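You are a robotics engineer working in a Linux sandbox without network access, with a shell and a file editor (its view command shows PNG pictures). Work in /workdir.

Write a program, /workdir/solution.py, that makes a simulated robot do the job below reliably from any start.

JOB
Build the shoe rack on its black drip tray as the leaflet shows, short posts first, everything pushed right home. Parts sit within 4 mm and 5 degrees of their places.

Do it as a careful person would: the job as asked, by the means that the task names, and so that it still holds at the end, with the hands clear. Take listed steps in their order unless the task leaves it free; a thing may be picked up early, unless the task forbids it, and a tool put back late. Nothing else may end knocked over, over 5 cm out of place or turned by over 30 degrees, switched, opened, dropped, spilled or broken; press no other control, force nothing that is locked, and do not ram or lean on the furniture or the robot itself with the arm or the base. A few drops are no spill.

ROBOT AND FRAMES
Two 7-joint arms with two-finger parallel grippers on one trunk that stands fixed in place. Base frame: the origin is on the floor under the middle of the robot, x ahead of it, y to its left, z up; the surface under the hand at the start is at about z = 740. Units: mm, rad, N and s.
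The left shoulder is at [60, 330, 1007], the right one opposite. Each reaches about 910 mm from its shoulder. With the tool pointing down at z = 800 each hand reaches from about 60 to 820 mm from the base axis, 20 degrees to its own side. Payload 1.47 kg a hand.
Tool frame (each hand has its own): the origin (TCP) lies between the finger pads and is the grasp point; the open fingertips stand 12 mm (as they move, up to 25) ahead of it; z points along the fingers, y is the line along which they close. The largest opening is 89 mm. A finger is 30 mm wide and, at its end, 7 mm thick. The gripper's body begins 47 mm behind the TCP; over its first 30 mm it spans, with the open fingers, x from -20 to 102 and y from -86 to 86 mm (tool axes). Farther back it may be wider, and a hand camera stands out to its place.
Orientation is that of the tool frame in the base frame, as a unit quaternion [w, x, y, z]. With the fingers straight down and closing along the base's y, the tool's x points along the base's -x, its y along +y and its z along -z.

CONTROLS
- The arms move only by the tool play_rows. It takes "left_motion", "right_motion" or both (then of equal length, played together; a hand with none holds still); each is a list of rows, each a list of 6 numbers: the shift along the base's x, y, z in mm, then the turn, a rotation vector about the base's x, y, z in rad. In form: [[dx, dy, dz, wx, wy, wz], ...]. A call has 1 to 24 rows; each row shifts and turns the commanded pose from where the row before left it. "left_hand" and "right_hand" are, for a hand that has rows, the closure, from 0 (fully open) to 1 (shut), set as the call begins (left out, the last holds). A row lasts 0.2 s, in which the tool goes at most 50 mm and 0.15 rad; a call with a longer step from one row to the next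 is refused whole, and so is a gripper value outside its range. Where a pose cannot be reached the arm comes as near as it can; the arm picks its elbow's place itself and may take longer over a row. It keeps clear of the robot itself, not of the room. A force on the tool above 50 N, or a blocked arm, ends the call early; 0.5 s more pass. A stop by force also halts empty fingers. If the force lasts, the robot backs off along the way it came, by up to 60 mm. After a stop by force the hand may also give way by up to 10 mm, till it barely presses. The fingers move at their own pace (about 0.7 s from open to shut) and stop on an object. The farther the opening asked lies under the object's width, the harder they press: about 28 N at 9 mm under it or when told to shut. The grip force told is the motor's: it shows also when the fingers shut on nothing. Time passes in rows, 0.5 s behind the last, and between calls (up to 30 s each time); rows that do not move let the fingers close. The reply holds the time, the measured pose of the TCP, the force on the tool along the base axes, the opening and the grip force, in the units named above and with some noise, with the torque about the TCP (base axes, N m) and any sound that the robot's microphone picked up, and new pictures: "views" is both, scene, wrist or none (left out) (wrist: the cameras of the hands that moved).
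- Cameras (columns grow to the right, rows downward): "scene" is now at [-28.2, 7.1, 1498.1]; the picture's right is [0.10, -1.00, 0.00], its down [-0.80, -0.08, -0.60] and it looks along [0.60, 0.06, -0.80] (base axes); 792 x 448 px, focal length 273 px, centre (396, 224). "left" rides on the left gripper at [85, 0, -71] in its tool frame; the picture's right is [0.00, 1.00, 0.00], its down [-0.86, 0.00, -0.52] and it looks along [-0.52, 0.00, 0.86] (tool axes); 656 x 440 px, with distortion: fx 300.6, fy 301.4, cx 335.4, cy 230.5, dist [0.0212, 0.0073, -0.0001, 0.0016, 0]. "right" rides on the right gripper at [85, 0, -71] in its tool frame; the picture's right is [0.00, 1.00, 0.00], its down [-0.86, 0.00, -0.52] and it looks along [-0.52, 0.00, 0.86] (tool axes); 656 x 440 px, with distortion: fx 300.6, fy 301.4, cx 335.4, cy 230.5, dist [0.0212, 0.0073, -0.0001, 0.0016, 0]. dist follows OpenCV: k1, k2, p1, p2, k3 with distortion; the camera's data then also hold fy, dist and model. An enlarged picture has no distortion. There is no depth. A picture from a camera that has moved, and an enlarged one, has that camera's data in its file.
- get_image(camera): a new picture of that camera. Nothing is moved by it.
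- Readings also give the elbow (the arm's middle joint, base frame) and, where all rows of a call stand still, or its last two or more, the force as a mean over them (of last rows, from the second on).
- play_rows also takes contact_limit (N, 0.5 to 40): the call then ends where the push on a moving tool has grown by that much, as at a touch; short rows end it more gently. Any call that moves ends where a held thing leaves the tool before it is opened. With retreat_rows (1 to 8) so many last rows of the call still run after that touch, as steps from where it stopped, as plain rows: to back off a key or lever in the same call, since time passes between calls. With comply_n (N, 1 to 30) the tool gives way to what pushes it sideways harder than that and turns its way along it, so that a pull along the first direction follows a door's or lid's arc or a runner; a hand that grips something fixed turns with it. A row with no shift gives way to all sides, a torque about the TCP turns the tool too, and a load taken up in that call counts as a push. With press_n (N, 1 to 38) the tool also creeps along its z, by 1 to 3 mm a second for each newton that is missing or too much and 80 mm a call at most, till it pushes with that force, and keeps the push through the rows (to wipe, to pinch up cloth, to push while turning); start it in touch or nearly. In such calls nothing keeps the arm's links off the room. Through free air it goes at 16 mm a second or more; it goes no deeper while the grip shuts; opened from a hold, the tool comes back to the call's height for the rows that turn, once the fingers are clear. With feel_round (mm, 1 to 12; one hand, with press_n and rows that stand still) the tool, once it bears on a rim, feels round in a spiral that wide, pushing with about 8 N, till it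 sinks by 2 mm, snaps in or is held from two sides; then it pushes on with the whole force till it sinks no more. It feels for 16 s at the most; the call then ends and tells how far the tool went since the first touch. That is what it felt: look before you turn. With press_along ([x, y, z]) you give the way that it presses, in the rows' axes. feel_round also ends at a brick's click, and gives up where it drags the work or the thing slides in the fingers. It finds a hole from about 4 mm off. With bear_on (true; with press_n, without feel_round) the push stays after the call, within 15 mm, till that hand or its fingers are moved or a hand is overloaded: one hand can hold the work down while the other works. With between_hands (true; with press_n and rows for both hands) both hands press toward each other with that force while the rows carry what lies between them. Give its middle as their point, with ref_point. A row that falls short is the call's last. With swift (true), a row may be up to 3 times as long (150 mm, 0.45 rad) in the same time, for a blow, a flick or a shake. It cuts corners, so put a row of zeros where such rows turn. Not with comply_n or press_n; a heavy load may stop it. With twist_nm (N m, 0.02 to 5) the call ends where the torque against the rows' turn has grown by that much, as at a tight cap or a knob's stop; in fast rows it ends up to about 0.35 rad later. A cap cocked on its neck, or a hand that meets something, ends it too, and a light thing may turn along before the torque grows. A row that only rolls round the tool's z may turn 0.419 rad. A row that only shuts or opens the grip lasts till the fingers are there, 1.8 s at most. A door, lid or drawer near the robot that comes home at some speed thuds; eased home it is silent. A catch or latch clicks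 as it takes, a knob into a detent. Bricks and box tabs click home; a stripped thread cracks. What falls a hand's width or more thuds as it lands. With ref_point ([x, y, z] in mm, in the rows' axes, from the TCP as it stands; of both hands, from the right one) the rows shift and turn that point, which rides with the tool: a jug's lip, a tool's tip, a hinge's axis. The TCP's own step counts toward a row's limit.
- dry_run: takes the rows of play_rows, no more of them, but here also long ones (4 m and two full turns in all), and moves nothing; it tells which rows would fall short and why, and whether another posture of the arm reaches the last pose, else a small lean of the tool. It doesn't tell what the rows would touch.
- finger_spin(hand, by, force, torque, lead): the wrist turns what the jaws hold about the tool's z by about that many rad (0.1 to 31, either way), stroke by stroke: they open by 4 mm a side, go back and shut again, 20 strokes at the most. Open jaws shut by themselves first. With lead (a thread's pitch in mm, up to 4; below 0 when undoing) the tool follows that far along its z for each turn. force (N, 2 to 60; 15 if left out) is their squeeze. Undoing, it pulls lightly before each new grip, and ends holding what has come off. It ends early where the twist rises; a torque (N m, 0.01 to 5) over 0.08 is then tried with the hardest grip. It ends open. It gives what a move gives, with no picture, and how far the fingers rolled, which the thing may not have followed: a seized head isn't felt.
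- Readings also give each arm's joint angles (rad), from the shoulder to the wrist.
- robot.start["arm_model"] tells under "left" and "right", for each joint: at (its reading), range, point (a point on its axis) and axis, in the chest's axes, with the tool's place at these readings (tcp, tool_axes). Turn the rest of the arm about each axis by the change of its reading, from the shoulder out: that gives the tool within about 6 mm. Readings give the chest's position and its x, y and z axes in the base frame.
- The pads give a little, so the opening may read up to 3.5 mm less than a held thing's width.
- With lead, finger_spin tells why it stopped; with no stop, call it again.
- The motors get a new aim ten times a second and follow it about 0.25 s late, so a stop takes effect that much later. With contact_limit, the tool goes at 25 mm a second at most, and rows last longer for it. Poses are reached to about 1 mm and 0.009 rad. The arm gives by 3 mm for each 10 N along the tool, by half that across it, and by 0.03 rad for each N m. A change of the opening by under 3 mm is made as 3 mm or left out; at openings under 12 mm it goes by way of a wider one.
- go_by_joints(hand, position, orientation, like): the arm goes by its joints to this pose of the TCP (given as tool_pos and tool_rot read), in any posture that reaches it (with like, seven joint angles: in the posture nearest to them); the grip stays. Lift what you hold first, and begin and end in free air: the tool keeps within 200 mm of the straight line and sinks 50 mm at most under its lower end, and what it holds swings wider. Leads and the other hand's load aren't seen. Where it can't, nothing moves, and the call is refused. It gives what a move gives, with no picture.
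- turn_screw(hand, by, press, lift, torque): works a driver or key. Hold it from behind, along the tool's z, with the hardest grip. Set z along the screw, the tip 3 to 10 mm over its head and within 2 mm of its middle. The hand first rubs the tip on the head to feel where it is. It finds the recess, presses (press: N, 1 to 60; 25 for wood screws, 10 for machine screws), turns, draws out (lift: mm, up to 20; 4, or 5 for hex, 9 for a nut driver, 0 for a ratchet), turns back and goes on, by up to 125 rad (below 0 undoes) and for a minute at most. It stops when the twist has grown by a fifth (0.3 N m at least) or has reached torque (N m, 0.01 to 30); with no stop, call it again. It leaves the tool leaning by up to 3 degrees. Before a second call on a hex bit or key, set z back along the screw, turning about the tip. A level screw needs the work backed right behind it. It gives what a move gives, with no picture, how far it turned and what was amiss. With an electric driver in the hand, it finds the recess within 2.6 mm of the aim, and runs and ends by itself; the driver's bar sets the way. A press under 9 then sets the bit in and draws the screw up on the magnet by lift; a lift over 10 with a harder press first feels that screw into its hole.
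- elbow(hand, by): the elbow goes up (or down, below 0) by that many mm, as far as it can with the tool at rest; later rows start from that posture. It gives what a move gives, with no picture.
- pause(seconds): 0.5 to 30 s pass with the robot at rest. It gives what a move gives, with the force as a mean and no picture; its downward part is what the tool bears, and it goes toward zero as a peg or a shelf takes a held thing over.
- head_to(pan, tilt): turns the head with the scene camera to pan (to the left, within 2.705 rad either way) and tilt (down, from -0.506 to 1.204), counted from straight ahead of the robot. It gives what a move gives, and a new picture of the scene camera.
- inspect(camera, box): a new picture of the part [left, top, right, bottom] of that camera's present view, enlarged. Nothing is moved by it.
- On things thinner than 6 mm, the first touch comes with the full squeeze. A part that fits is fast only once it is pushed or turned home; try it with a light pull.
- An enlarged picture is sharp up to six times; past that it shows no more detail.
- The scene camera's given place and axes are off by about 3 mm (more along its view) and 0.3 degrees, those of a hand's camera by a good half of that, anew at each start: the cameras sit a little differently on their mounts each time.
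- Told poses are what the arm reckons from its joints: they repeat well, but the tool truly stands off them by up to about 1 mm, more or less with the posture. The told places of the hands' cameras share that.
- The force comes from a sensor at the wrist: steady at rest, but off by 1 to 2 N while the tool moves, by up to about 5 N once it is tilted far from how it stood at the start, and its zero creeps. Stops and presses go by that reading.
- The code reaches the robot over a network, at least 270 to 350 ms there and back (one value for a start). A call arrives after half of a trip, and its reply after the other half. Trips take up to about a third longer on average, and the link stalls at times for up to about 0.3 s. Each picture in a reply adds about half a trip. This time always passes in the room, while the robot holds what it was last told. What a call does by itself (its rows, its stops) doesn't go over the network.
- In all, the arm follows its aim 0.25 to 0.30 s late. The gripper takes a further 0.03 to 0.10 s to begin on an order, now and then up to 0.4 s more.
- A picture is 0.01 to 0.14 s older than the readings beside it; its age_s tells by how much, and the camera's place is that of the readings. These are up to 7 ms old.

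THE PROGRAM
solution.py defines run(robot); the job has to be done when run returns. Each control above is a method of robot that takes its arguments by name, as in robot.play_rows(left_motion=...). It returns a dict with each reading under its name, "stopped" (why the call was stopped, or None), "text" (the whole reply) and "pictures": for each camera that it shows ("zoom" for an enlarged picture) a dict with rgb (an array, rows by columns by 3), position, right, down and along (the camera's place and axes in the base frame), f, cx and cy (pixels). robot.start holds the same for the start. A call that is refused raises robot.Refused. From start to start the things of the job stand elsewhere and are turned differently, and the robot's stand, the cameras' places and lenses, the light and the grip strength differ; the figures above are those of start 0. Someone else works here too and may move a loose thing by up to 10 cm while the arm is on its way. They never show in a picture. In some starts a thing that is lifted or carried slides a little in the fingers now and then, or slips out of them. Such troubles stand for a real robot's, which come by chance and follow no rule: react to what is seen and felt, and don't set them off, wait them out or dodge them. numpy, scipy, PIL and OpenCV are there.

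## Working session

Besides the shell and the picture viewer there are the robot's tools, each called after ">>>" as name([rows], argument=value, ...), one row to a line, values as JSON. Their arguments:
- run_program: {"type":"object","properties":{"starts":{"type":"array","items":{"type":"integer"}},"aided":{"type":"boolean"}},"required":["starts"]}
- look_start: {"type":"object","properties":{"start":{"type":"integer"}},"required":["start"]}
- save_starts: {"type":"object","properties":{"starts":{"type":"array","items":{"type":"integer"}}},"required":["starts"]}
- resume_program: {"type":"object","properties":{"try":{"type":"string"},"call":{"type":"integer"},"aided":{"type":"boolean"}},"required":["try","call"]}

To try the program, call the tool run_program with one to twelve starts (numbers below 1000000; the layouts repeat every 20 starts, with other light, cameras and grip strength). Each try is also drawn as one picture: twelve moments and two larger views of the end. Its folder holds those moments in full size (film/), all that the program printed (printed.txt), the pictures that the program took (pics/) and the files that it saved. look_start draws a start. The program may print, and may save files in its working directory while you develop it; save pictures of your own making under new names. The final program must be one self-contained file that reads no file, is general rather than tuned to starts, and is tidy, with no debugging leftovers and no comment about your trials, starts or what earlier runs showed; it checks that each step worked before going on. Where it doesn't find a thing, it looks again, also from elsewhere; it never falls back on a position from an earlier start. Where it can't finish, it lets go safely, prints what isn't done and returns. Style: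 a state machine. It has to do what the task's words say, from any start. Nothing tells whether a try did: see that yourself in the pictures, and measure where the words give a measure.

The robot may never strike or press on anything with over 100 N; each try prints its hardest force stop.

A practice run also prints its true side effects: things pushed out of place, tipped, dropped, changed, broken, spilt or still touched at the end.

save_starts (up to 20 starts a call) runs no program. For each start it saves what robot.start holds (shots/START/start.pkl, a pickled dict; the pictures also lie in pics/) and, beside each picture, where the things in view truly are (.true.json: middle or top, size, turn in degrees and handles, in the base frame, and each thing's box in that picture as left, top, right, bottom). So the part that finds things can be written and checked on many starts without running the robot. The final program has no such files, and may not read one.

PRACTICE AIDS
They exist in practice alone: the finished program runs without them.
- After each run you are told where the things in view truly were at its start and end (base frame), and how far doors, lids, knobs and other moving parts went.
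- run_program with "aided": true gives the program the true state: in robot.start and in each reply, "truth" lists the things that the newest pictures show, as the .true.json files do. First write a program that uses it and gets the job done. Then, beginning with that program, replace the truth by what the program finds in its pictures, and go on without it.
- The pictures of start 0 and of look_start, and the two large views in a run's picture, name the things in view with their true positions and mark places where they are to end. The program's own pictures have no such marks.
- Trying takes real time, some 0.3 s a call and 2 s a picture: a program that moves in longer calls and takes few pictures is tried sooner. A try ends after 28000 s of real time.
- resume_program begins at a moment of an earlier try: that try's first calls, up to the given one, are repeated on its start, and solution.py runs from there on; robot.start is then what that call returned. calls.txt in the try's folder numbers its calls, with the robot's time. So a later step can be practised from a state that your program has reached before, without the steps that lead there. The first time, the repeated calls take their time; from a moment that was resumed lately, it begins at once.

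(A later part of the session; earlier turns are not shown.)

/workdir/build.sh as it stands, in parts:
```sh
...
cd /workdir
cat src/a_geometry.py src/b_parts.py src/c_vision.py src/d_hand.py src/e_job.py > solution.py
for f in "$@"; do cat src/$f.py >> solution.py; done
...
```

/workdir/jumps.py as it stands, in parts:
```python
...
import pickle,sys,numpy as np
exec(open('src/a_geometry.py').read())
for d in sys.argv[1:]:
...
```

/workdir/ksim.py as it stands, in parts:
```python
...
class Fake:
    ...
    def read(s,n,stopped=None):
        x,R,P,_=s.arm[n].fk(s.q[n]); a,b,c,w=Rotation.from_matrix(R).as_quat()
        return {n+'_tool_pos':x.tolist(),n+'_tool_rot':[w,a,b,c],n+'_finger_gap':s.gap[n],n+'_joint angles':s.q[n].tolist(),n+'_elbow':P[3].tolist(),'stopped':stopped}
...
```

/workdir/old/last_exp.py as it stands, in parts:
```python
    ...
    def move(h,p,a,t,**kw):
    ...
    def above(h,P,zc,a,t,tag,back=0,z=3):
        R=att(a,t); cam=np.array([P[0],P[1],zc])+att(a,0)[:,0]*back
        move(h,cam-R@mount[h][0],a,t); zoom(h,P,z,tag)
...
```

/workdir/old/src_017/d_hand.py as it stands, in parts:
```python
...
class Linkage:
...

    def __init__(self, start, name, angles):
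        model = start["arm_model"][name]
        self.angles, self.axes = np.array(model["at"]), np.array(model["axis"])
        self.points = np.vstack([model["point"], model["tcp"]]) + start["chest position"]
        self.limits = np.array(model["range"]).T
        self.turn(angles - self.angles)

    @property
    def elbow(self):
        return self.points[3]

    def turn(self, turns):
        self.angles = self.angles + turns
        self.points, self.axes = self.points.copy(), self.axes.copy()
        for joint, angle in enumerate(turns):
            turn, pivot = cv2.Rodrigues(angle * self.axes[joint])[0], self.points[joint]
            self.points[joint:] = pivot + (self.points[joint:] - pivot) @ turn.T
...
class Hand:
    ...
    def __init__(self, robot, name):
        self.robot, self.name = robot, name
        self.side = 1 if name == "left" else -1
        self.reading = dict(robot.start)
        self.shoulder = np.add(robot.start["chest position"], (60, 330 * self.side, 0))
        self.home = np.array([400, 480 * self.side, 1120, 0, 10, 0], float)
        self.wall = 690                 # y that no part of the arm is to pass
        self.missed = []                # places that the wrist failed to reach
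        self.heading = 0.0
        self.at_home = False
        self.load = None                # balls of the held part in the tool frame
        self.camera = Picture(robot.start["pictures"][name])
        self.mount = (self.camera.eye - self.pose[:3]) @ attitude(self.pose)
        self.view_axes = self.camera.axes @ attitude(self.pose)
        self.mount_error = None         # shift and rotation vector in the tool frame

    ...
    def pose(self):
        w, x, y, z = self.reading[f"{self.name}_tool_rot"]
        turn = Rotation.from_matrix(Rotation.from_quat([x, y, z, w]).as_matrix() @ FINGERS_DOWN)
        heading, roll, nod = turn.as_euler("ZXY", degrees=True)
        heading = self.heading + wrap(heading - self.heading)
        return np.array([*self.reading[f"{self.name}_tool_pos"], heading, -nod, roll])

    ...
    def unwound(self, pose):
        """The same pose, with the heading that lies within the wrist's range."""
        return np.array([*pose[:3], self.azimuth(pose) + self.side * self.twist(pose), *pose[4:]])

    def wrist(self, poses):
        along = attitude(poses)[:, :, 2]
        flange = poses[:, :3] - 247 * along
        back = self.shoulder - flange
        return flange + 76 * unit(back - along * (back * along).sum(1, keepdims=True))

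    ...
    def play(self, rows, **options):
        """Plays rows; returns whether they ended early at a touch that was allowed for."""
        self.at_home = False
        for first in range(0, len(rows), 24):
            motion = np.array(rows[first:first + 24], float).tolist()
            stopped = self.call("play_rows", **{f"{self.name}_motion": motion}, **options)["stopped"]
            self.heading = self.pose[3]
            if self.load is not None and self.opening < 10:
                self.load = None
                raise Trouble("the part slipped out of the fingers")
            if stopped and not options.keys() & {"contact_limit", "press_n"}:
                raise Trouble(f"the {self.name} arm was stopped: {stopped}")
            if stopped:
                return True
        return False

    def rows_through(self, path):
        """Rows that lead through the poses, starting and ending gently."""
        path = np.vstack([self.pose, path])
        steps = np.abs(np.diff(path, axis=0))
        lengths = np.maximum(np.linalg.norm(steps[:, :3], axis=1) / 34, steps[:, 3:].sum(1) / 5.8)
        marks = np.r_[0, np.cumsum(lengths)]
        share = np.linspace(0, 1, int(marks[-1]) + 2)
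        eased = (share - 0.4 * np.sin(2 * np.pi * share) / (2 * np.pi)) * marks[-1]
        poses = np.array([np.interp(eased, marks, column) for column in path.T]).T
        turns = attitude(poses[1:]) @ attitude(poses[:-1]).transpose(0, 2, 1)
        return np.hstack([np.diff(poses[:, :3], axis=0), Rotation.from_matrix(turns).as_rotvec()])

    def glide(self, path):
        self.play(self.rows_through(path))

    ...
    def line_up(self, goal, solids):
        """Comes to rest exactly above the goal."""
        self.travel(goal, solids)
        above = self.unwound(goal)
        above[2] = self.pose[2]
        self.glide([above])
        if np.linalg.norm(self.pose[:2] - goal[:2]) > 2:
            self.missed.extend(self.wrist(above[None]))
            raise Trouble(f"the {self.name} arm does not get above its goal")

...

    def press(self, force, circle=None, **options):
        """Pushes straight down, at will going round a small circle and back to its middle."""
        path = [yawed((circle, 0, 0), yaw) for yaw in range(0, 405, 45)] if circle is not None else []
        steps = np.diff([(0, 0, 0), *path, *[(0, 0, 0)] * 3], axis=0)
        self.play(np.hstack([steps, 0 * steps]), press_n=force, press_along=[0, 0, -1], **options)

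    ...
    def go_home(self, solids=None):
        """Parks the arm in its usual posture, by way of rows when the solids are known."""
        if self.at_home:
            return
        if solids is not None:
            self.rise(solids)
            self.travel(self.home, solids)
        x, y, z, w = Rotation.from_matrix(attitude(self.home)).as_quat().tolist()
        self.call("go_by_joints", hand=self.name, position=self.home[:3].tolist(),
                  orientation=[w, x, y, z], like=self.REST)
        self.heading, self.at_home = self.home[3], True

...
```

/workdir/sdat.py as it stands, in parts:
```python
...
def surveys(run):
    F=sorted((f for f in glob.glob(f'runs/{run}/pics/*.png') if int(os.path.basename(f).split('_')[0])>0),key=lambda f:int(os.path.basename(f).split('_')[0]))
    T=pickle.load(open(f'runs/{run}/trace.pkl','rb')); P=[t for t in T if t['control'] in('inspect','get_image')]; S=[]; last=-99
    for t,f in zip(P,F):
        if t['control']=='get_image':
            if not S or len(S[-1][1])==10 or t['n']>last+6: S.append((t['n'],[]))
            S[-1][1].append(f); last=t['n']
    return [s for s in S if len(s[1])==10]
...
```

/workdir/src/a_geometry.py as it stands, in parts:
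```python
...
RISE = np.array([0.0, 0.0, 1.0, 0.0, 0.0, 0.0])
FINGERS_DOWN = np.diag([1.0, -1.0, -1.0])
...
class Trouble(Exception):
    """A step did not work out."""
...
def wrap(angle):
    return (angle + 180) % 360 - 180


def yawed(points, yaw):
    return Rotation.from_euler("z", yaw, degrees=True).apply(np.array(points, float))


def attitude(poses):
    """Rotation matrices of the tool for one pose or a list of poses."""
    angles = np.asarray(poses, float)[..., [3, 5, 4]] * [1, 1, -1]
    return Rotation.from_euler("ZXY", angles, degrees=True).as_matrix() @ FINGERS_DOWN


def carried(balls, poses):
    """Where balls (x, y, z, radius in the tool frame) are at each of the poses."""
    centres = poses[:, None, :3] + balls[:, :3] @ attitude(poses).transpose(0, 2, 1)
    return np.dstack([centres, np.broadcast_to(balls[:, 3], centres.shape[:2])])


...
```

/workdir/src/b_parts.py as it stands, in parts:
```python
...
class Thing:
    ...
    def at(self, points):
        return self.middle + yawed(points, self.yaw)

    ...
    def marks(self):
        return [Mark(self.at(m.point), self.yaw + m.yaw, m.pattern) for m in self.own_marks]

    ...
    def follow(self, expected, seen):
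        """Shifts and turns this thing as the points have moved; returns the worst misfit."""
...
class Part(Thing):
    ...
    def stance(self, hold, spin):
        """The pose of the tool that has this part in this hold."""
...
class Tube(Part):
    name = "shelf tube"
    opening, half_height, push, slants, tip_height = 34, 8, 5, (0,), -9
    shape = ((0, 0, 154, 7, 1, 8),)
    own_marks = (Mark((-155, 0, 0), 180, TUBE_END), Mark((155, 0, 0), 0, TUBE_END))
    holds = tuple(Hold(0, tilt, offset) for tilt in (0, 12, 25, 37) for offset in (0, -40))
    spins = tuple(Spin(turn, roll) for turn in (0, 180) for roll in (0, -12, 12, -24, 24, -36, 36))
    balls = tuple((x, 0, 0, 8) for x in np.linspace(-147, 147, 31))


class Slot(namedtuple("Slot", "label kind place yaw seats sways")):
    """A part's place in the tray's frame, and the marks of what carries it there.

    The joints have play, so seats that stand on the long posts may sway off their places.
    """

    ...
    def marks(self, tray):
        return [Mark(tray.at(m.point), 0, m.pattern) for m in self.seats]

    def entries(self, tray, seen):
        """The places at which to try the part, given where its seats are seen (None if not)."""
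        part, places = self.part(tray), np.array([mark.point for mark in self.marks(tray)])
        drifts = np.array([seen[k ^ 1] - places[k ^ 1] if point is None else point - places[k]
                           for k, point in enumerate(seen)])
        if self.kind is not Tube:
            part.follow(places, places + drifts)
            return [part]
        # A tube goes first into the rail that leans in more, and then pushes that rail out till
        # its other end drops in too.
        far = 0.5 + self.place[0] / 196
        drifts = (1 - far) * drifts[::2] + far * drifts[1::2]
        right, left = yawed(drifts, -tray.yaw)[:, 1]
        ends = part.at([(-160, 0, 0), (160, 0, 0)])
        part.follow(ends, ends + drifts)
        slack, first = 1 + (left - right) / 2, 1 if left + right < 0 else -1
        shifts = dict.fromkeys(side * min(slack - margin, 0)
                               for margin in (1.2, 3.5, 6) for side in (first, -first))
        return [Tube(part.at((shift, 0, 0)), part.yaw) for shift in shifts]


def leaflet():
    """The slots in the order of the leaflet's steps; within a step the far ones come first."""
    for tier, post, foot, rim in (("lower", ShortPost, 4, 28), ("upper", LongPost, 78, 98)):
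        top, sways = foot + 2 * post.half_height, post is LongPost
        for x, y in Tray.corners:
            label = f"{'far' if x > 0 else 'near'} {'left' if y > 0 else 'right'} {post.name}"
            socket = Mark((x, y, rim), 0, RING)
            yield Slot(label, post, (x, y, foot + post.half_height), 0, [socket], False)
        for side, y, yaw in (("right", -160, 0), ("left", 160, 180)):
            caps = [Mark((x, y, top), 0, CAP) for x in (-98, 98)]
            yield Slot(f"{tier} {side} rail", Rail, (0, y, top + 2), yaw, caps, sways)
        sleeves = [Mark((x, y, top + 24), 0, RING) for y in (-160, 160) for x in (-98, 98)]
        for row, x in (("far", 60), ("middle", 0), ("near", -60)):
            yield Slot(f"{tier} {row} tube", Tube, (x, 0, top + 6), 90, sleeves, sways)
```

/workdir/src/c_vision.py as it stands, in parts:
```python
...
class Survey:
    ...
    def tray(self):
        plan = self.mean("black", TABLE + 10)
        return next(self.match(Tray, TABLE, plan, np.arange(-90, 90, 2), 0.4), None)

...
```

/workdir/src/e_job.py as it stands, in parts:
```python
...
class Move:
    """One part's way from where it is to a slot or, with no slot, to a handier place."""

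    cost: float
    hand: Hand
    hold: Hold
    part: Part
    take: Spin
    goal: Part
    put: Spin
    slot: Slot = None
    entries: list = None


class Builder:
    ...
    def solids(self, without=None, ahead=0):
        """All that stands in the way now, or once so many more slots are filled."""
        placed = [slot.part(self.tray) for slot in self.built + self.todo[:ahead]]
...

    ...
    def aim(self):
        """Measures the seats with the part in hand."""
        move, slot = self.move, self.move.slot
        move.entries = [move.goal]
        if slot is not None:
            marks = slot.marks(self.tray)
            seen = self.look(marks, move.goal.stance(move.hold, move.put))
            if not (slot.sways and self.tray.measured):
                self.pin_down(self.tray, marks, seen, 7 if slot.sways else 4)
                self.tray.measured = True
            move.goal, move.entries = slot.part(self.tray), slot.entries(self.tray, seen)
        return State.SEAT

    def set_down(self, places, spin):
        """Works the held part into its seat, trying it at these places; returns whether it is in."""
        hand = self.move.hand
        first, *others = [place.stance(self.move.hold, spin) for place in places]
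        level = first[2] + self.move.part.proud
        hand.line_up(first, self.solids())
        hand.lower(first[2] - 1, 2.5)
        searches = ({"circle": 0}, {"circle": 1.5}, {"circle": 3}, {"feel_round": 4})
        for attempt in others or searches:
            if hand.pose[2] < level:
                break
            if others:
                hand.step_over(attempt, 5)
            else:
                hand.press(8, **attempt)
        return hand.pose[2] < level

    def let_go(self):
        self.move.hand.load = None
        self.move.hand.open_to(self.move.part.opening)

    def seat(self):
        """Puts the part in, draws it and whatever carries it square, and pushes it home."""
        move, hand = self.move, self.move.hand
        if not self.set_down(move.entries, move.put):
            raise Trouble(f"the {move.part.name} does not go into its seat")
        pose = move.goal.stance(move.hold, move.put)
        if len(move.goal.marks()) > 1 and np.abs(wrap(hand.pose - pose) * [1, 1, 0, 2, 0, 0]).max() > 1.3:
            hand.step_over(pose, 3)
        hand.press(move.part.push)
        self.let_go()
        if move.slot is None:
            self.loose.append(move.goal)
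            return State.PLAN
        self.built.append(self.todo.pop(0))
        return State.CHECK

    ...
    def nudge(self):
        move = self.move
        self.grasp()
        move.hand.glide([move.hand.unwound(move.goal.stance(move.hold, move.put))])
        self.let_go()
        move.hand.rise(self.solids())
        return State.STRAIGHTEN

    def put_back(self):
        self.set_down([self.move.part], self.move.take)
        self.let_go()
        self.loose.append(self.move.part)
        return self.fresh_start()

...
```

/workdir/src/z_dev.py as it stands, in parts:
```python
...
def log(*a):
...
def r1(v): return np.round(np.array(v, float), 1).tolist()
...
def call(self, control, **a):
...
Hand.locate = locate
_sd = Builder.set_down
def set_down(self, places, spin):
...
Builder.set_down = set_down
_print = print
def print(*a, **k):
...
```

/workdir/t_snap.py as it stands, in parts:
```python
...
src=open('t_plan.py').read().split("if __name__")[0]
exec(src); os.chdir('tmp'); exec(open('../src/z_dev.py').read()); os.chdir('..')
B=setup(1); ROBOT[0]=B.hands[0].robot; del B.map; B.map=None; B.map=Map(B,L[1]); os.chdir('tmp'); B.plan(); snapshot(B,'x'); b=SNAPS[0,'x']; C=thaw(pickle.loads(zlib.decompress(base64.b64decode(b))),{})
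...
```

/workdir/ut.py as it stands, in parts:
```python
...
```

```bash
cd /workdir
python3 - <<'E'
s=open('src/a_geometry.py').read()
s=s.replace('''def carried(balls''','''def pose_of(position, matrix):
    heading, roll, nod = Rotation.from_matrix(matrix @ FINGERS_DOWN).as_euler("ZXY", degrees=True)
    return np.array([*position, heading, -nod, roll])


def carried(balls''')
open('src/a_geometry.py','w').write(s)

s=open('src/b_parts.py').read()
s=s.replace('''    balls = tuple((x, 0, 0, 8) for x in np.linspace(-147, 147, 31))
''','''    balls = tuple((x, 0, 0, 8) for x in np.linspace(-147, 147, 31))

    def swung(self, pose, shift, lift, dip):
        """Where the tool goes to shift this tube along itself, lift it and dip its front end."""
        turn = Rotation.from_rotvec(yawed((0, dip, 0), self.yaw), degrees=True).as_matrix()
        position = self.at((shift, 0, lift)) + turn @ (pose[:3] - self.middle)
        return pose_of(position, turn @ attitude(pose))
''')
old=s[s.index("    def entries(self"):s.index("def leaflet()")]
new='''    def entry(self, tray, seen):
        """Where the part has to go in, given where its seats are seen (None if not), and how much
        too close together they stand along it."""
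        part, places = self.part(tray), np.array([mark.point for mark in self.marks(tray)])
        drifts = np.array([seen[k ^ 1] - places[k ^ 1] if point is None else point - places[k]
                           for k, point in enumerate(seen)])
        if self.kind is Tube:
            far = 0.5 + self.place[0] / 196
            places, drifts = ((1 - far) * both[::2] + far * both[1::2] for both in (places, drifts))
        part.follow(places, places + drifts)
        return part, yawed(drifts[0] - drifts[-1], -part.yaw)[0]


'''
s=s.replace(old,new)
open('src/b_parts.py','w').write(s)

s=open('src/d_hand.py').read()
old=s[s.index("        turn = Rotation.from_matrix(Rotation.from_quat([x, y, z, w])"):s.index("    @property\n    def opening")]
s=s.replace(old,'''        matrix = Rotation.from_quat([x, y, z, w]).as_matrix()
        return self.unwound(pose_of(self.reading[f"{self.name}_tool_pos"], matrix))

''')
s=s.replace("        self.heading = 0.0\n","").replace("            self.heading = self.pose[3]\n","").replace("self.heading, self.at_home = self.home[3], True","self.at_home = True")
s=s.replace("def rows_through(self, path):","def rows_through(self, path, pace=1.0):")
s=s.replace('''        path = np.vstack([self.pose, path])
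        steps = np.abs(np.diff(path, axis=0))
''','''        path = np.vstack([self.pose, path])
        path[:, 3] = np.unwrap(path[:, 3], period=360)
        steps = np.abs(np.diff(path, axis=0)) / pace
''')
old=s[s.index("        above = self.unwound(goal)\n        above[2] = self.pose[2]"):s.index("    def press(self")]
new='''        above = at_height(goal, self.pose[2])
        self.glide([above])
        if np.linalg.norm(self.pose[:2] - goal[:2]) > 2:
            self.missed.extend(self.wrist(above[None]))
            raise Trouble(f"the {self.name} arm does not get above its goal")

    def ease(self, goal, limit=2.5):
        """Goes slowly to the pose or till it touches; returns whether it touched."""
        return self.play(self.rows_through([goal], pace=0.3), contact_limit=limit)

    def lower(self, z, limit=2.5):
        return self.ease(at_height(self.pose, z), limit)

    def step_over(self, goal):
        """Takes the held part's weight off its seat, shifts it to the goal and lowers it there."""
        start = self.pose + 3 * RISE
        self.glide([start])
        self.glide([at_height(goal, start[2])])
        self.lower(goal[2] - 1)

'''
s=s.replace(old,new)
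open('src/d_hand.py','w').write(s)
s=open('src/a_geometry.py').read()
s=s.replace('''def carried(balls''','''def at_height(pose, z):
    return pose + (z - pose[2]) * RISE


def carried(balls''')
open('src/a_geometry.py','w').write(s)

s=open('src/e_job.py').read()
s=s.replace("    entries: list = None\n","    entry: Part = None      # where the seats really stand\n    pinch: float = 0.0      # how much too close together they stand\n")
s=s.replace("move.entries = [move.goal]","move.entry = move.goal")
s=s.replace("            move.goal, move.entries = slot.part(self.tray), slot.entries(self.tray, seen)\n","            move.goal = slot.part(self.tray)\n            move.entry, move.pinch = slot.entry(self.tray, seen)\n")
old=s[s.index("    def set_down(self"):s.index("    def let_go(self)")]
new='''    def set_down(self, place, spin):
        """Lowers the held part, and works it in if it sticks; returns whether it is in."""
        hand, pose = self.move.hand, place.stance(self.move.hold, spin)
        hand.line_up(pose, self.solids())
        hand.lower(pose[2] - 1)
        for search in ({"circle": 0}, {"circle": 1.5}, {"circle": 3}, {"feel_round": 4}):
            if hand.pose[2] < pose[2] + place.proud:
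                return True
            hand.press(8, **search)
        return hand.pose[2] < pose[2] + place.proud

    def lay_in(self, tube, spin):
        """Dips one end of the tube into the rail that leans in more, and pushes that rail out
        till the other end can come down too; returns whether it is in."""
        hand, pose = self.move.hand, tube.stance(self.move.hold, spin)
        side = 1 if yawed(self.move.goal.middle - tube.middle, -tube.yaw)[0] > 0 else -1
        shift = max(self.move.pinch / 2 + 2.5, 1)
        dipped = tube.swung(pose, -side * (shift + 1), 15.5, side * 3.6)
        hand.line_up(dipped, self.solids())
        hand.lower(dipped[2])
        for push in side * (shift + np.array([0, 3, 6])):
            pushed = tube.swung(pose, push, 15.5, side * 3.6)
            hand.glide([at_height(hand.pose, pushed[2]), pushed])
            hand.ease(tube.swung(pose, push, -1, 0))
            if hand.pose[2] < pose[2] + tube.proud:
                return True
        return False

'''
s=s.replace(old,new)
s=s.replace('''        if not self.set_down(move.entries, move.put):
''','''        insert = self.lay_in if move.slot and move.slot.kind is Tube else self.set_down
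        if not insert(move.entry, move.put):
''').replace("hand.step_over(pose, 3)","hand.step_over(pose)").replace("self.set_down([self.move.part], self.move.take)","self.set_down(self.move.part, self.move.take)")
s=s.replace("move.hand.glide([move.hand.unwound(move.goal.stance(move.hold, move.put))])","move.hand.glide([move.goal.stance(move.hold, move.put)])")
open('src/e_job.py','w').write(s)

s=open('src/z_dev.py').read()
a=s.index("_sd = Builder.set_down"); b=s.index("_print = print")
s=s[:a]+'''def wrap_insert(name):
    f = getattr(Builder, name)
    def g(self, place, spin):
        pose = place.stance(self.move.hold, spin)
        log(" ", name, "at", r1(pose), "shift", r1(yawed(place.middle - self.move.goal.middle, -self.tray.yaw)[:2]), "yaw", round(wrap(place.yaw - self.move.goal.yaw), 1), "pinch", round(self.move.pinch, 1))
        ok = f(self, place, spin)
        log("  height", round(self.move.hand.pose[2] - pose[2], 1), "pose off", r1(wrap(self.move.hand.pose - pose)))
        return ok
    setattr(Builder, name, g)
wrap_insert("set_down"); wrap_insert("lay_in")
'''+s[b:]
open('src/z_dev.py','w').write(s)
E
grep -n "heading" src/d_hand.py src/e_job.py; export OMP_NUM_THREADS=1; (python3 ksim.py - 9 17 > tmp/k1.txt 2>&1 & python3 ksim.py - 5 12 > tmp/k2.txt 2>&1; wait); cat tmp/k1.txt tmp/k2.txt | cut -c1-200; grep -n "aim$" runs/017_start9/log.txt | tail -5
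```

```text
src/d_hand.py:114:        """The same pose, with the heading that lies within the wrist's range."""
9 wall 109(1) lim 0.21('r', 2, 6) j6 0.70 fore 66 reset 0.3 el 1 dq 0.27 rows 2270 []
17 wall 69(1) lim 0.18('r', 7, 7) j6 0.12 fore 70 reset 0.3 el 26 dq 0.26 rows 2565 []
home [-1.98  1.13  2.36  2.02 -0.84  1.81  0.38] [  -4.  573. 1167.]
5 wall 96(1) lim 0.25('l', 2, 10) j6 0.55 fore 69 reset 0.1 el 2 dq 0.34 rows 2538 [('r', 17, 13, 0.0, [0.0, 1.2, 1.0, 0.4, -0.9, 1.2, 0.3])]
12 wall 69(1) lim 0.34('r', 2, 8) j6 -0.00 fore 66 reset 0.3 el 10 dq 0.31 rows 2610 []
home [-1.98  1.13  2.35  2.02 -0.84  1.81  0.38] [  -4.  573. 1166.]
359:[882s #507] aim
385:[938s #544] aim
423:[1070s #616] aim
454:[1156s #669] aim
479:[1225s #704] aim
```

```bash
cd /workdir; ls; wc -l src/*
```

```text
__pycache__
ana.py
build.sh
ds.py
dv.py
fin.py
jumps.py
kall.sh
kin.py
ksim.py
mont.py
old
pics
resume.py
rf.py
runs
sdat.py
shots
sl.sh
solution.py
src
start0
sv.py
t_plan.py
t_plan2.py
t_snap.py
t_survey.py
t_sv.py
t_sv2.py
t_tube.py
tmp
ut.py
  111 src/a_geometry.py
  222 src/b_parts.py
  145 src/c_vision.py
  391 src/d_hand.py
  411 src/e_job.py
    1 src/start0.py
   17 src/x_reach.py
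  154 src/z_dev.py
 1452 total
```

```bash
cd /workdir; cat src/e_job.py
```

```text
# ---------------------------------------------------------------------------------- the job

class State(enum.Enum):
    SURVEY = "survey"
    CALIBRATE = "calibrate"
    COUNT_POSTS = "count_posts"
    PLAN = "plan"
    FETCH = "fetch"
    AIM = "aim"
    SEAT = "seat"
    CHECK = "check"
    STRAIGHTEN = "straighten"
    NUDGE = "nudge"
    PUT_BACK = "put_back"
    SET_ASIDE = "set_aside"
    FINISH = "finish"
    DONE = "done"


@dataclass
class Move:
    """One part's way from where it is to a slot or, with no slot, to a handier place."""

    cost: float
    hand: Hand
    hold: Hold
    part: Part
    take: Spin
    goal: Part
    put: Spin
    slot: Slot = None
    entry: Part = None      # where the seats really stand
    pinch: float = 0.0      # how much too close together they stand


class Builder:
    MOST_TROUBLES = 14
    MOST_NUDGES = 3
    TABLE_TOP = (500, 0, 0, 900, 1500, 0, TABLE)
    # Where each hand stops for the survey: x, y toward its own side, and two tilts.
    STATIONS = {"left": ((400, 480, 5, 44), (490, 290, 44, 5), (420, 80, 5, 44)),
                "right": ((420, 400, 5, 44), (490, 150, 44, 5))}

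    def __init__(self, robot):
        self.hands = [Hand(robot, "left"), Hand(robot, "right")]
        self.todo = list(leaflet())
        self.built = []
        self.loose = []
        self.tray = self.holder = self.map = self.move = None
        self.troubles = self.nudges = 0
        self.upright = False
        self.failures = Counter()

    def run(self, state=State.SURVEY):
        while state is not State.DONE:
            try:
                state = getattr(self, state.value)()
            except Trouble as trouble:
                print(f"{state.value}: {trouble}")
                state = self.recover(state)

    def recover(self, failed):
        """The state to go on with after trouble."""
        self.troubles += 1
        move = self.move
        if move is not None:
            self.failures[move.hand, type(move.part), move.hold] += 1
            if move.hand.load is not None:
                return State.SET_ASIDE if failed is State.PUT_BACK else State.PUT_BACK
        return State.DONE if failed is State.FINISH else self.fresh_start()

    def fresh_start(self):
        return State.SURVEY if self.troubles < self.MOST_TROUBLES else State.FINISH

    def solids(self, without=None, ahead=0):
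        """All that stands in the way now, or once so many more slots are filled."""
        placed = [slot.part(self.tray) for slot in self.built + self.todo[:ahead]]
        things = [self.tray, self.holder, *self.loose, *placed]
        return np.vstack([self.TABLE_TOP, *(t.solids() for t in things if t is not without)])

    def clear_hands(self):
        for hand in sorted(self.hands, key=lambda hand: hand.pose[2]):
            hand.go_home(None if self.tray is None else self.solids())

    def take_up(self, move):
        """Makes this the present move, with the other hand out of the way."""
        if move is None:
            raise Trouble("neither hand reaches the top of the rack")
        if self.move is None or self.move.hand is not move.hand:
            self.clear_hands()
        self.move = move

    # Finding things.

    def survey(self):
        """Maps the table with both wrist cameras, each time from slightly other places."""
        self.move = None
        self.clear_hands()
        shift = 25 * np.array([np.sin(2.4 * self.troubles), np.sin(1.3 * self.troubles)])
        pictures = []
        for hand in self.hands:
            for x, y, *tilts in self.STATIONS[hand.name]:
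                for tilt in tilts:
                    hand.glide([[x + shift[0], hand.side * y + shift[1], hand.home[2], 0, tilt, 0]])
                    pictures.append(hand.picture())
            hand.glide([hand.home])
        self.map = Survey(pictures)
        self.hands[0].wall = self.map.left_edge + 60
        tray, holder = self.map.tray(), self.map.holder()
        if tray is None or holder is None:
            raise Trouble("the tray or the post holder is not to be seen")
        if self.tray is not None and abs(wrap(tray.yaw - self.tray.yaw)) > 90:
            tray.yaw += 180
        if self.tray is None or tray.distance(self.tray) > 9:
            self.tray = tray
        self.holder = holder
        wanted, self.loose = Counter(slot.kind for slot in self.todo), []
        for kind, parts in ((Rail, self.map.rails()), (Tube, self.map.tubes())):
            parts = (part for part in parts if beside(part.middle, tray.solids()).min() > 0)
            self.loose += itertools.islice(parts, wanted[kind])
        if any(issubclass(slot.kind, Post) for slot in self.todo):
            self.loose += holder.posts(LongPost)
        return State.CALIBRATE

    def calibrate(self):
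        for hand in self.hands:
            if hand.mount_error is None:
                self.clear_hands()
                socket = min(self.tray.marks(), key=lambda mark: np.linalg.norm(
                    mark.point[:2] - (520, 150 * hand.side)))
                hand.calibrate(socket, self.solids())
        return State.COUNT_POSTS

    def count_posts(self):
        """Looks which holes of the holder have a long post, a short one or none."""
        if any(issubclass(slot.kind, Post) for slot in self.todo):
            self.clear_hands()
            hand, solids, found = self.hands[0], self.solids(), []
            for posts in zip(self.holder.posts(LongPost), self.holder.posts(ShortPost)):
                top = posts[0].marks()[0].point
                picture = hand.close_up(top, np.r_[top, 0, 20, 0], solids, span=55)
                for post in posts:
                    mark = post.marks()[0]
                    point = picture.find(mark, 14)
                    if point is not None:
                        post.follow([mark.point], [point])
                        found.append(post)
                        break
            self.loose = [part for part in self.loose if not isinstance(part, Post)] + found
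        return State.PLAN

    def look(self, marks, work):
        """Where close looks show the marks; of four, one may stay unseen."""
        solids, seen = self.solids(), []
        for mark in marks:
            try:
                seen.append(self.move.hand.sight(mark, work, solids)[1])
            except Unseen:
                if len(marks) < 4 or any(point is None for point in seen):
                    raise
                seen.append(None)
        return seen

    @staticmethod
    def pin_down(thing, marks, seen, tolerance):
        """Corrects a thing's place by where the marks that go with it are seen."""
        pairs = [(mark.point, point) for mark, point in zip(marks, seen) if point is not None]
        if thing.follow(*zip(*pairs)) > tolerance:
            raise Trouble(f"what is seen does not fit the {thing.name}")

    # Planning.

    def grips(self, site, ahead=0):
        """For each hand and hold that suits a part at this site: its cost and the best spin."""
        solids = self.solids(site, ahead)
        ceiling = solids[:, 6].max() + Hand.MARGIN + site.half_height - site.middle[2]
        solids = solids[beside(site.middle, solids) < 450]
        balls = gripper_balls(site.opening)
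        best = {}
        for hold in site.holds:
            poses = np.array([site.stance(hold, spin) for spin in site.spins])
            taste = ((hold.tilt - 25) / 35) ** 2 + abs(hold.offset) / 60 + np.abs(poses[:, 5]) / 50
            for hand in self.hands:
                costs = taste + np.maximum(hand.strain(poses),
                                           hand.strain(poses + max(ceiling, 40) * RISE))
                costs += 2 * self.failures[hand, type(site), hold]
                for index in np.argsort(costs):
                    least = best.get((hand, hold), (np.inf,))[0]
                    if costs[index] >= least:
                        break
                    body = hand.body(poses[[index]], balls)
                    gap = min(clearance(body, solids), -hand.overhang(body)[0])
                    cost = costs[index] + max(9 - gap, 0) / 3
                    if gap > 1.5 and cost < least:
                        best[hand, hold] = cost, site.spins[index]
        return best

    @staticmethod
    def best_move(part, takes, goal, puts):
        moves = (Move(takes[key][0] + puts[key][0], *key, part, takes[key][1], goal, puts[key][1])
                 for key in takes if key in puts)
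        return min(moves, key=lambda move: move.cost, default=None)

    def plan(self):
        """Chooses the part for the next slot, leaving suitable ones for the later slots."""
        if not self.todo:
            return State.STRAIGHTEN
        self.move = None
        kind = self.todo[0].kind
        parts = [part for part in self.loose if type(part) is kind]
        if not parts:
            raise Trouble(f"no {kind.name} is to be seen")
        moves = []
        for ahead, slot in enumerate(self.todo):
            if slot.kind is kind and len(moves) < len(parts):
                goal = slot.part(self.tray)
                puts = self.grips(goal, ahead)
                moves.append([self.best_move(part, self.grips(part, ahead), goal, puts)
                              for part in parts])
        costs = np.array([[move.cost if move else 20.0 for move in row] for row in moves])
        costs[0] *= 1.5
        self.move = moves[0][linear_sum_assignment(costs)[1][0]]
        if self.move is None:
            self.move = self.detour(parts, self.todo[0].part(self.tray))
        else:
            self.move.slot = self.todo[0]
        return State.FETCH

    def detour(self, parts, goal):
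        """A move to a free spot on the table from which a part can go on to the goal."""
        kind, solids, options = type(goal), self.solids()[1:], []
        takes, puts = [self.grips(part) for part in parts], self.grips(goal)
        spots = [kind((x, y, TABLE + kind.half_height), yaw) for x in range(300, 800, 40)
                 for y in range(-500, 700, 40) for yaw in range(0, 360, 30)]
        spots.sort(key=lambda spot: np.linalg.norm(spot.middle[:2] - (450, 200)))
        for spot in spots:
            outline = spot.at(np.array(kind.balls)[:, :3])
            if self.map.room(outline) < 40 or beside(outline, solids).min() < 40:
                continue
            grips = self.grips(spot)
            onward = self.best_move(spot, grips, goal, puts)
            if onward is not None:
                moves = (self.best_move(*source, spot, grips) for source in zip(parts, takes))
                options += [(move.cost + onward.cost, move) for move in moves if move]
            if len(options) > 60:
                break
        if not options:
            raise Trouble(f"neither hand can bring a {kind.name} to its place")
        return min(options, key=lambda option: option[0])[1]

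    # Handling.

    def grasp(self):
        """Closes the fingers on the part; returns the pose in which they do."""
        hand, part = self.move.hand, self.move.part
        pose = part.stance(self.move.hold, self.move.take)
        hand.open_to(part.opening)
        hand.line_up(pose, self.solids())
        if hand.lower(pose[2], 6) and hand.pose[2] > pose[2] + 3:
            raise Trouble(f"the fingers met something above the {part.name}")
        hand.open_to(0)
        if abs(hand.opening - part.width) > 3:
            hand.open_to(part.opening)
            raise Trouble(f"the fingers did not close on the {part.name}")
        return pose

    def fetch(self):
        move, part = self.move, self.move.part
        self.clear_hands()
        seen = self.look(part.marks(), part.stance(move.hold, move.take))
        self.pin_down(part, part.marks(), seen, 2.5)
        move.hand.load = part.load(self.grasp())
        self.loose.remove(part)
        move.hand.rise(self.solids())
        return State.AIM

    def aim(self):
        """Measures the seats with the part in hand."""
        move, slot = self.move, self.move.slot
        move.entry = move.goal
        if slot is not None:
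            marks = slot.marks(self.tray)
            seen = self.look(marks, move.goal.stance(move.hold, move.put))
            if not (slot.sways and self.tray.measured):
                self.pin_down(self.tray, marks, seen, 7 if slot.sways else 4)
                self.tray.measured = True
            move.goal = slot.part(self.tray)
            move.entry, move.pinch = slot.entry(self.tray, seen)
        return State.SEAT

    def set_down(self, place, spin):
        """Lowers the held part, and works it in if it sticks; returns whether it is in."""
        hand, pose = self.move.hand, place.stance(self.move.hold, spin)
        hand.line_up(pose, self.solids())
        hand.lower(pose[2] - 1)
        for search in ({"circle": 0}, {"circle": 1.5}, {"circle": 3}, {"feel_round": 4}):
            if hand.pose[2] < pose[2] + place.proud:
                return True
            hand.press(8, **search)
        return hand.pose[2] < pose[2] + place.proud

    def lay_in(self, tube, spin):
        """Dips one end of the tube into the rail that leans in more, and pushes that rail out
        till the other end can come down too; returns whether it is in."""
        hand, pose = self.move.hand, tube.stance(self.move.hold, spin)
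        side = 1 if yawed(self.move.goal.middle - tube.middle, -tube.yaw)[0] > 0 else -1
        shift = max(self.move.pinch / 2 + 2.5, 1)
        dipped = tube.swung(pose, -side * (shift + 1), 15.5, side * 3.6)
        hand.line_up(dipped, self.solids())
        hand.lower(dipped[2])
        for push in side * (shift + np.array([0, 3, 6])):
            pushed = tube.swung(pose, push, 15.5, side * 3.6)
            hand.glide([at_height(hand.pose, pushed[2]), pushed])
            hand.ease(tube.swung(pose, push, -1, 0))
            if hand.pose[2] < pose[2] + tube.proud:
                return True
        return False

    def let_go(self):
        self.move.hand.load = None
        self.move.hand.open_to(self.move.part.opening)

    def seat(self):
        """Puts the part in, draws it and whatever carries it square, and pushes it home."""
        move, hand = self.move, self.move.hand
        insert = self.lay_in if move.slot and move.slot.kind is Tube else self.set_down
        if not insert(move.entry, move.put):
            raise Trouble(f"the {move.part.name} does not go into its seat")
        pose = move.goal.stance(move.hold, move.put)
        if len(move.goal.marks()) > 1 and np.abs(wrap(hand.pose - pose) * [1, 1, 0, 2, 0, 0]).max() > 1.3:
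            hand.step_over(pose)
        hand.press(move.part.push)
        self.let_go()
        if move.slot is None:
            self.loose.append(move.goal)
            return State.PLAN
        self.built.append(self.todo.pop(0))
        return State.CHECK

    def check(self):
        """Looks whether the part is there and right home. One that stands proud is taken again."""
        move, part, solids = self.move, self.move.goal, self.solids()
        move.hand.rise(solids)
        work, offsets = part.stance(move.hold, move.put), []
        for mark in part.marks():
            with contextlib.suppress(Unseen):
                offsets.append(move.hand.locate(mark, work, solids, part.slants) - mark.point)
        if offsets and np.max(offsets, 0)[2] < 3.5:
            print(f"{move.slot.label}: in place")
            return State.PLAN
        self.todo.insert(0, self.built.pop())
        if not offsets:
            raise Trouble(f"the {move.slot.label} is not to be seen in its place")
        print(f"{move.slot.label}: not right home")
        move.part, move.take = type(part)(part.middle + np.mean(offsets, 0), part.yaw), move.put
        self.loose.append(move.part)
        self.troubles += 1
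        return State.FETCH if self.troubles < self.MOST_TROUBLES else State.FINISH

    def straighten(self):
        """Looks whether the top rails stand over their places, and draws back one that leans."""
        for rail in (slot.part(self.tray) for slot in self.built if slot.kind is Rail and slot.sways):
            moves = [self.find_sleeve(Sleeve(rail.at((x, 0, 0)), rail.yaw)) for x in (-98, 98)]
            if np.linalg.norm(sum(move.part.middle - move.goal.middle for move in moves) / 2) > 3.2:
                self.nudges += 1
                if self.nudges > self.MOST_NUDGES:
                    return State.FINISH
                self.take_up(max(moves, key=lambda move: move.part.distance(move.goal)))
                return State.NUDGE
        self.upright = True
        return State.FINISH

    def find_sleeve(self, goal):
        """The move that would bring a sleeve from where it is seen to its place."""
        grips = self.grips(goal)
        self.take_up(self.best_move(copy.deepcopy(goal), grips, goal, grips))
        seen = self.look(goal.marks(), goal.stance(self.move.hold, self.move.put))
        self.pin_down(self.move.part, goal.marks(), seen, 1)
        return self.move

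    def nudge(self):
        move = self.move
        self.grasp()
        move.hand.glide([move.goal.stance(move.hold, move.put)])
        self.let_go()
        move.hand.rise(self.solids())
        return State.STRAIGHTEN

    def put_back(self):
        self.set_down(self.move.part, self.move.take)
        self.let_go()
        self.loose.append(self.move.part)
        return self.fresh_start()

    def set_aside(self):
        """Lowers a part that cannot be put back onto whatever is under it."""
        try:
            self.move.hand.lower(TABLE, 3)
        finally:
            self.let_go()
        return self.fresh_start()

    def finish(self):
        undone = [slot.label for slot in self.todo] + ["top tier upright"] * (not self.upright)
        print("Not done: " + ", ".join(undone) if undone else "The rack is built.")
        self.clear_hands()
        return State.DONE


def run(robot):
    Builder(robot).run()
```

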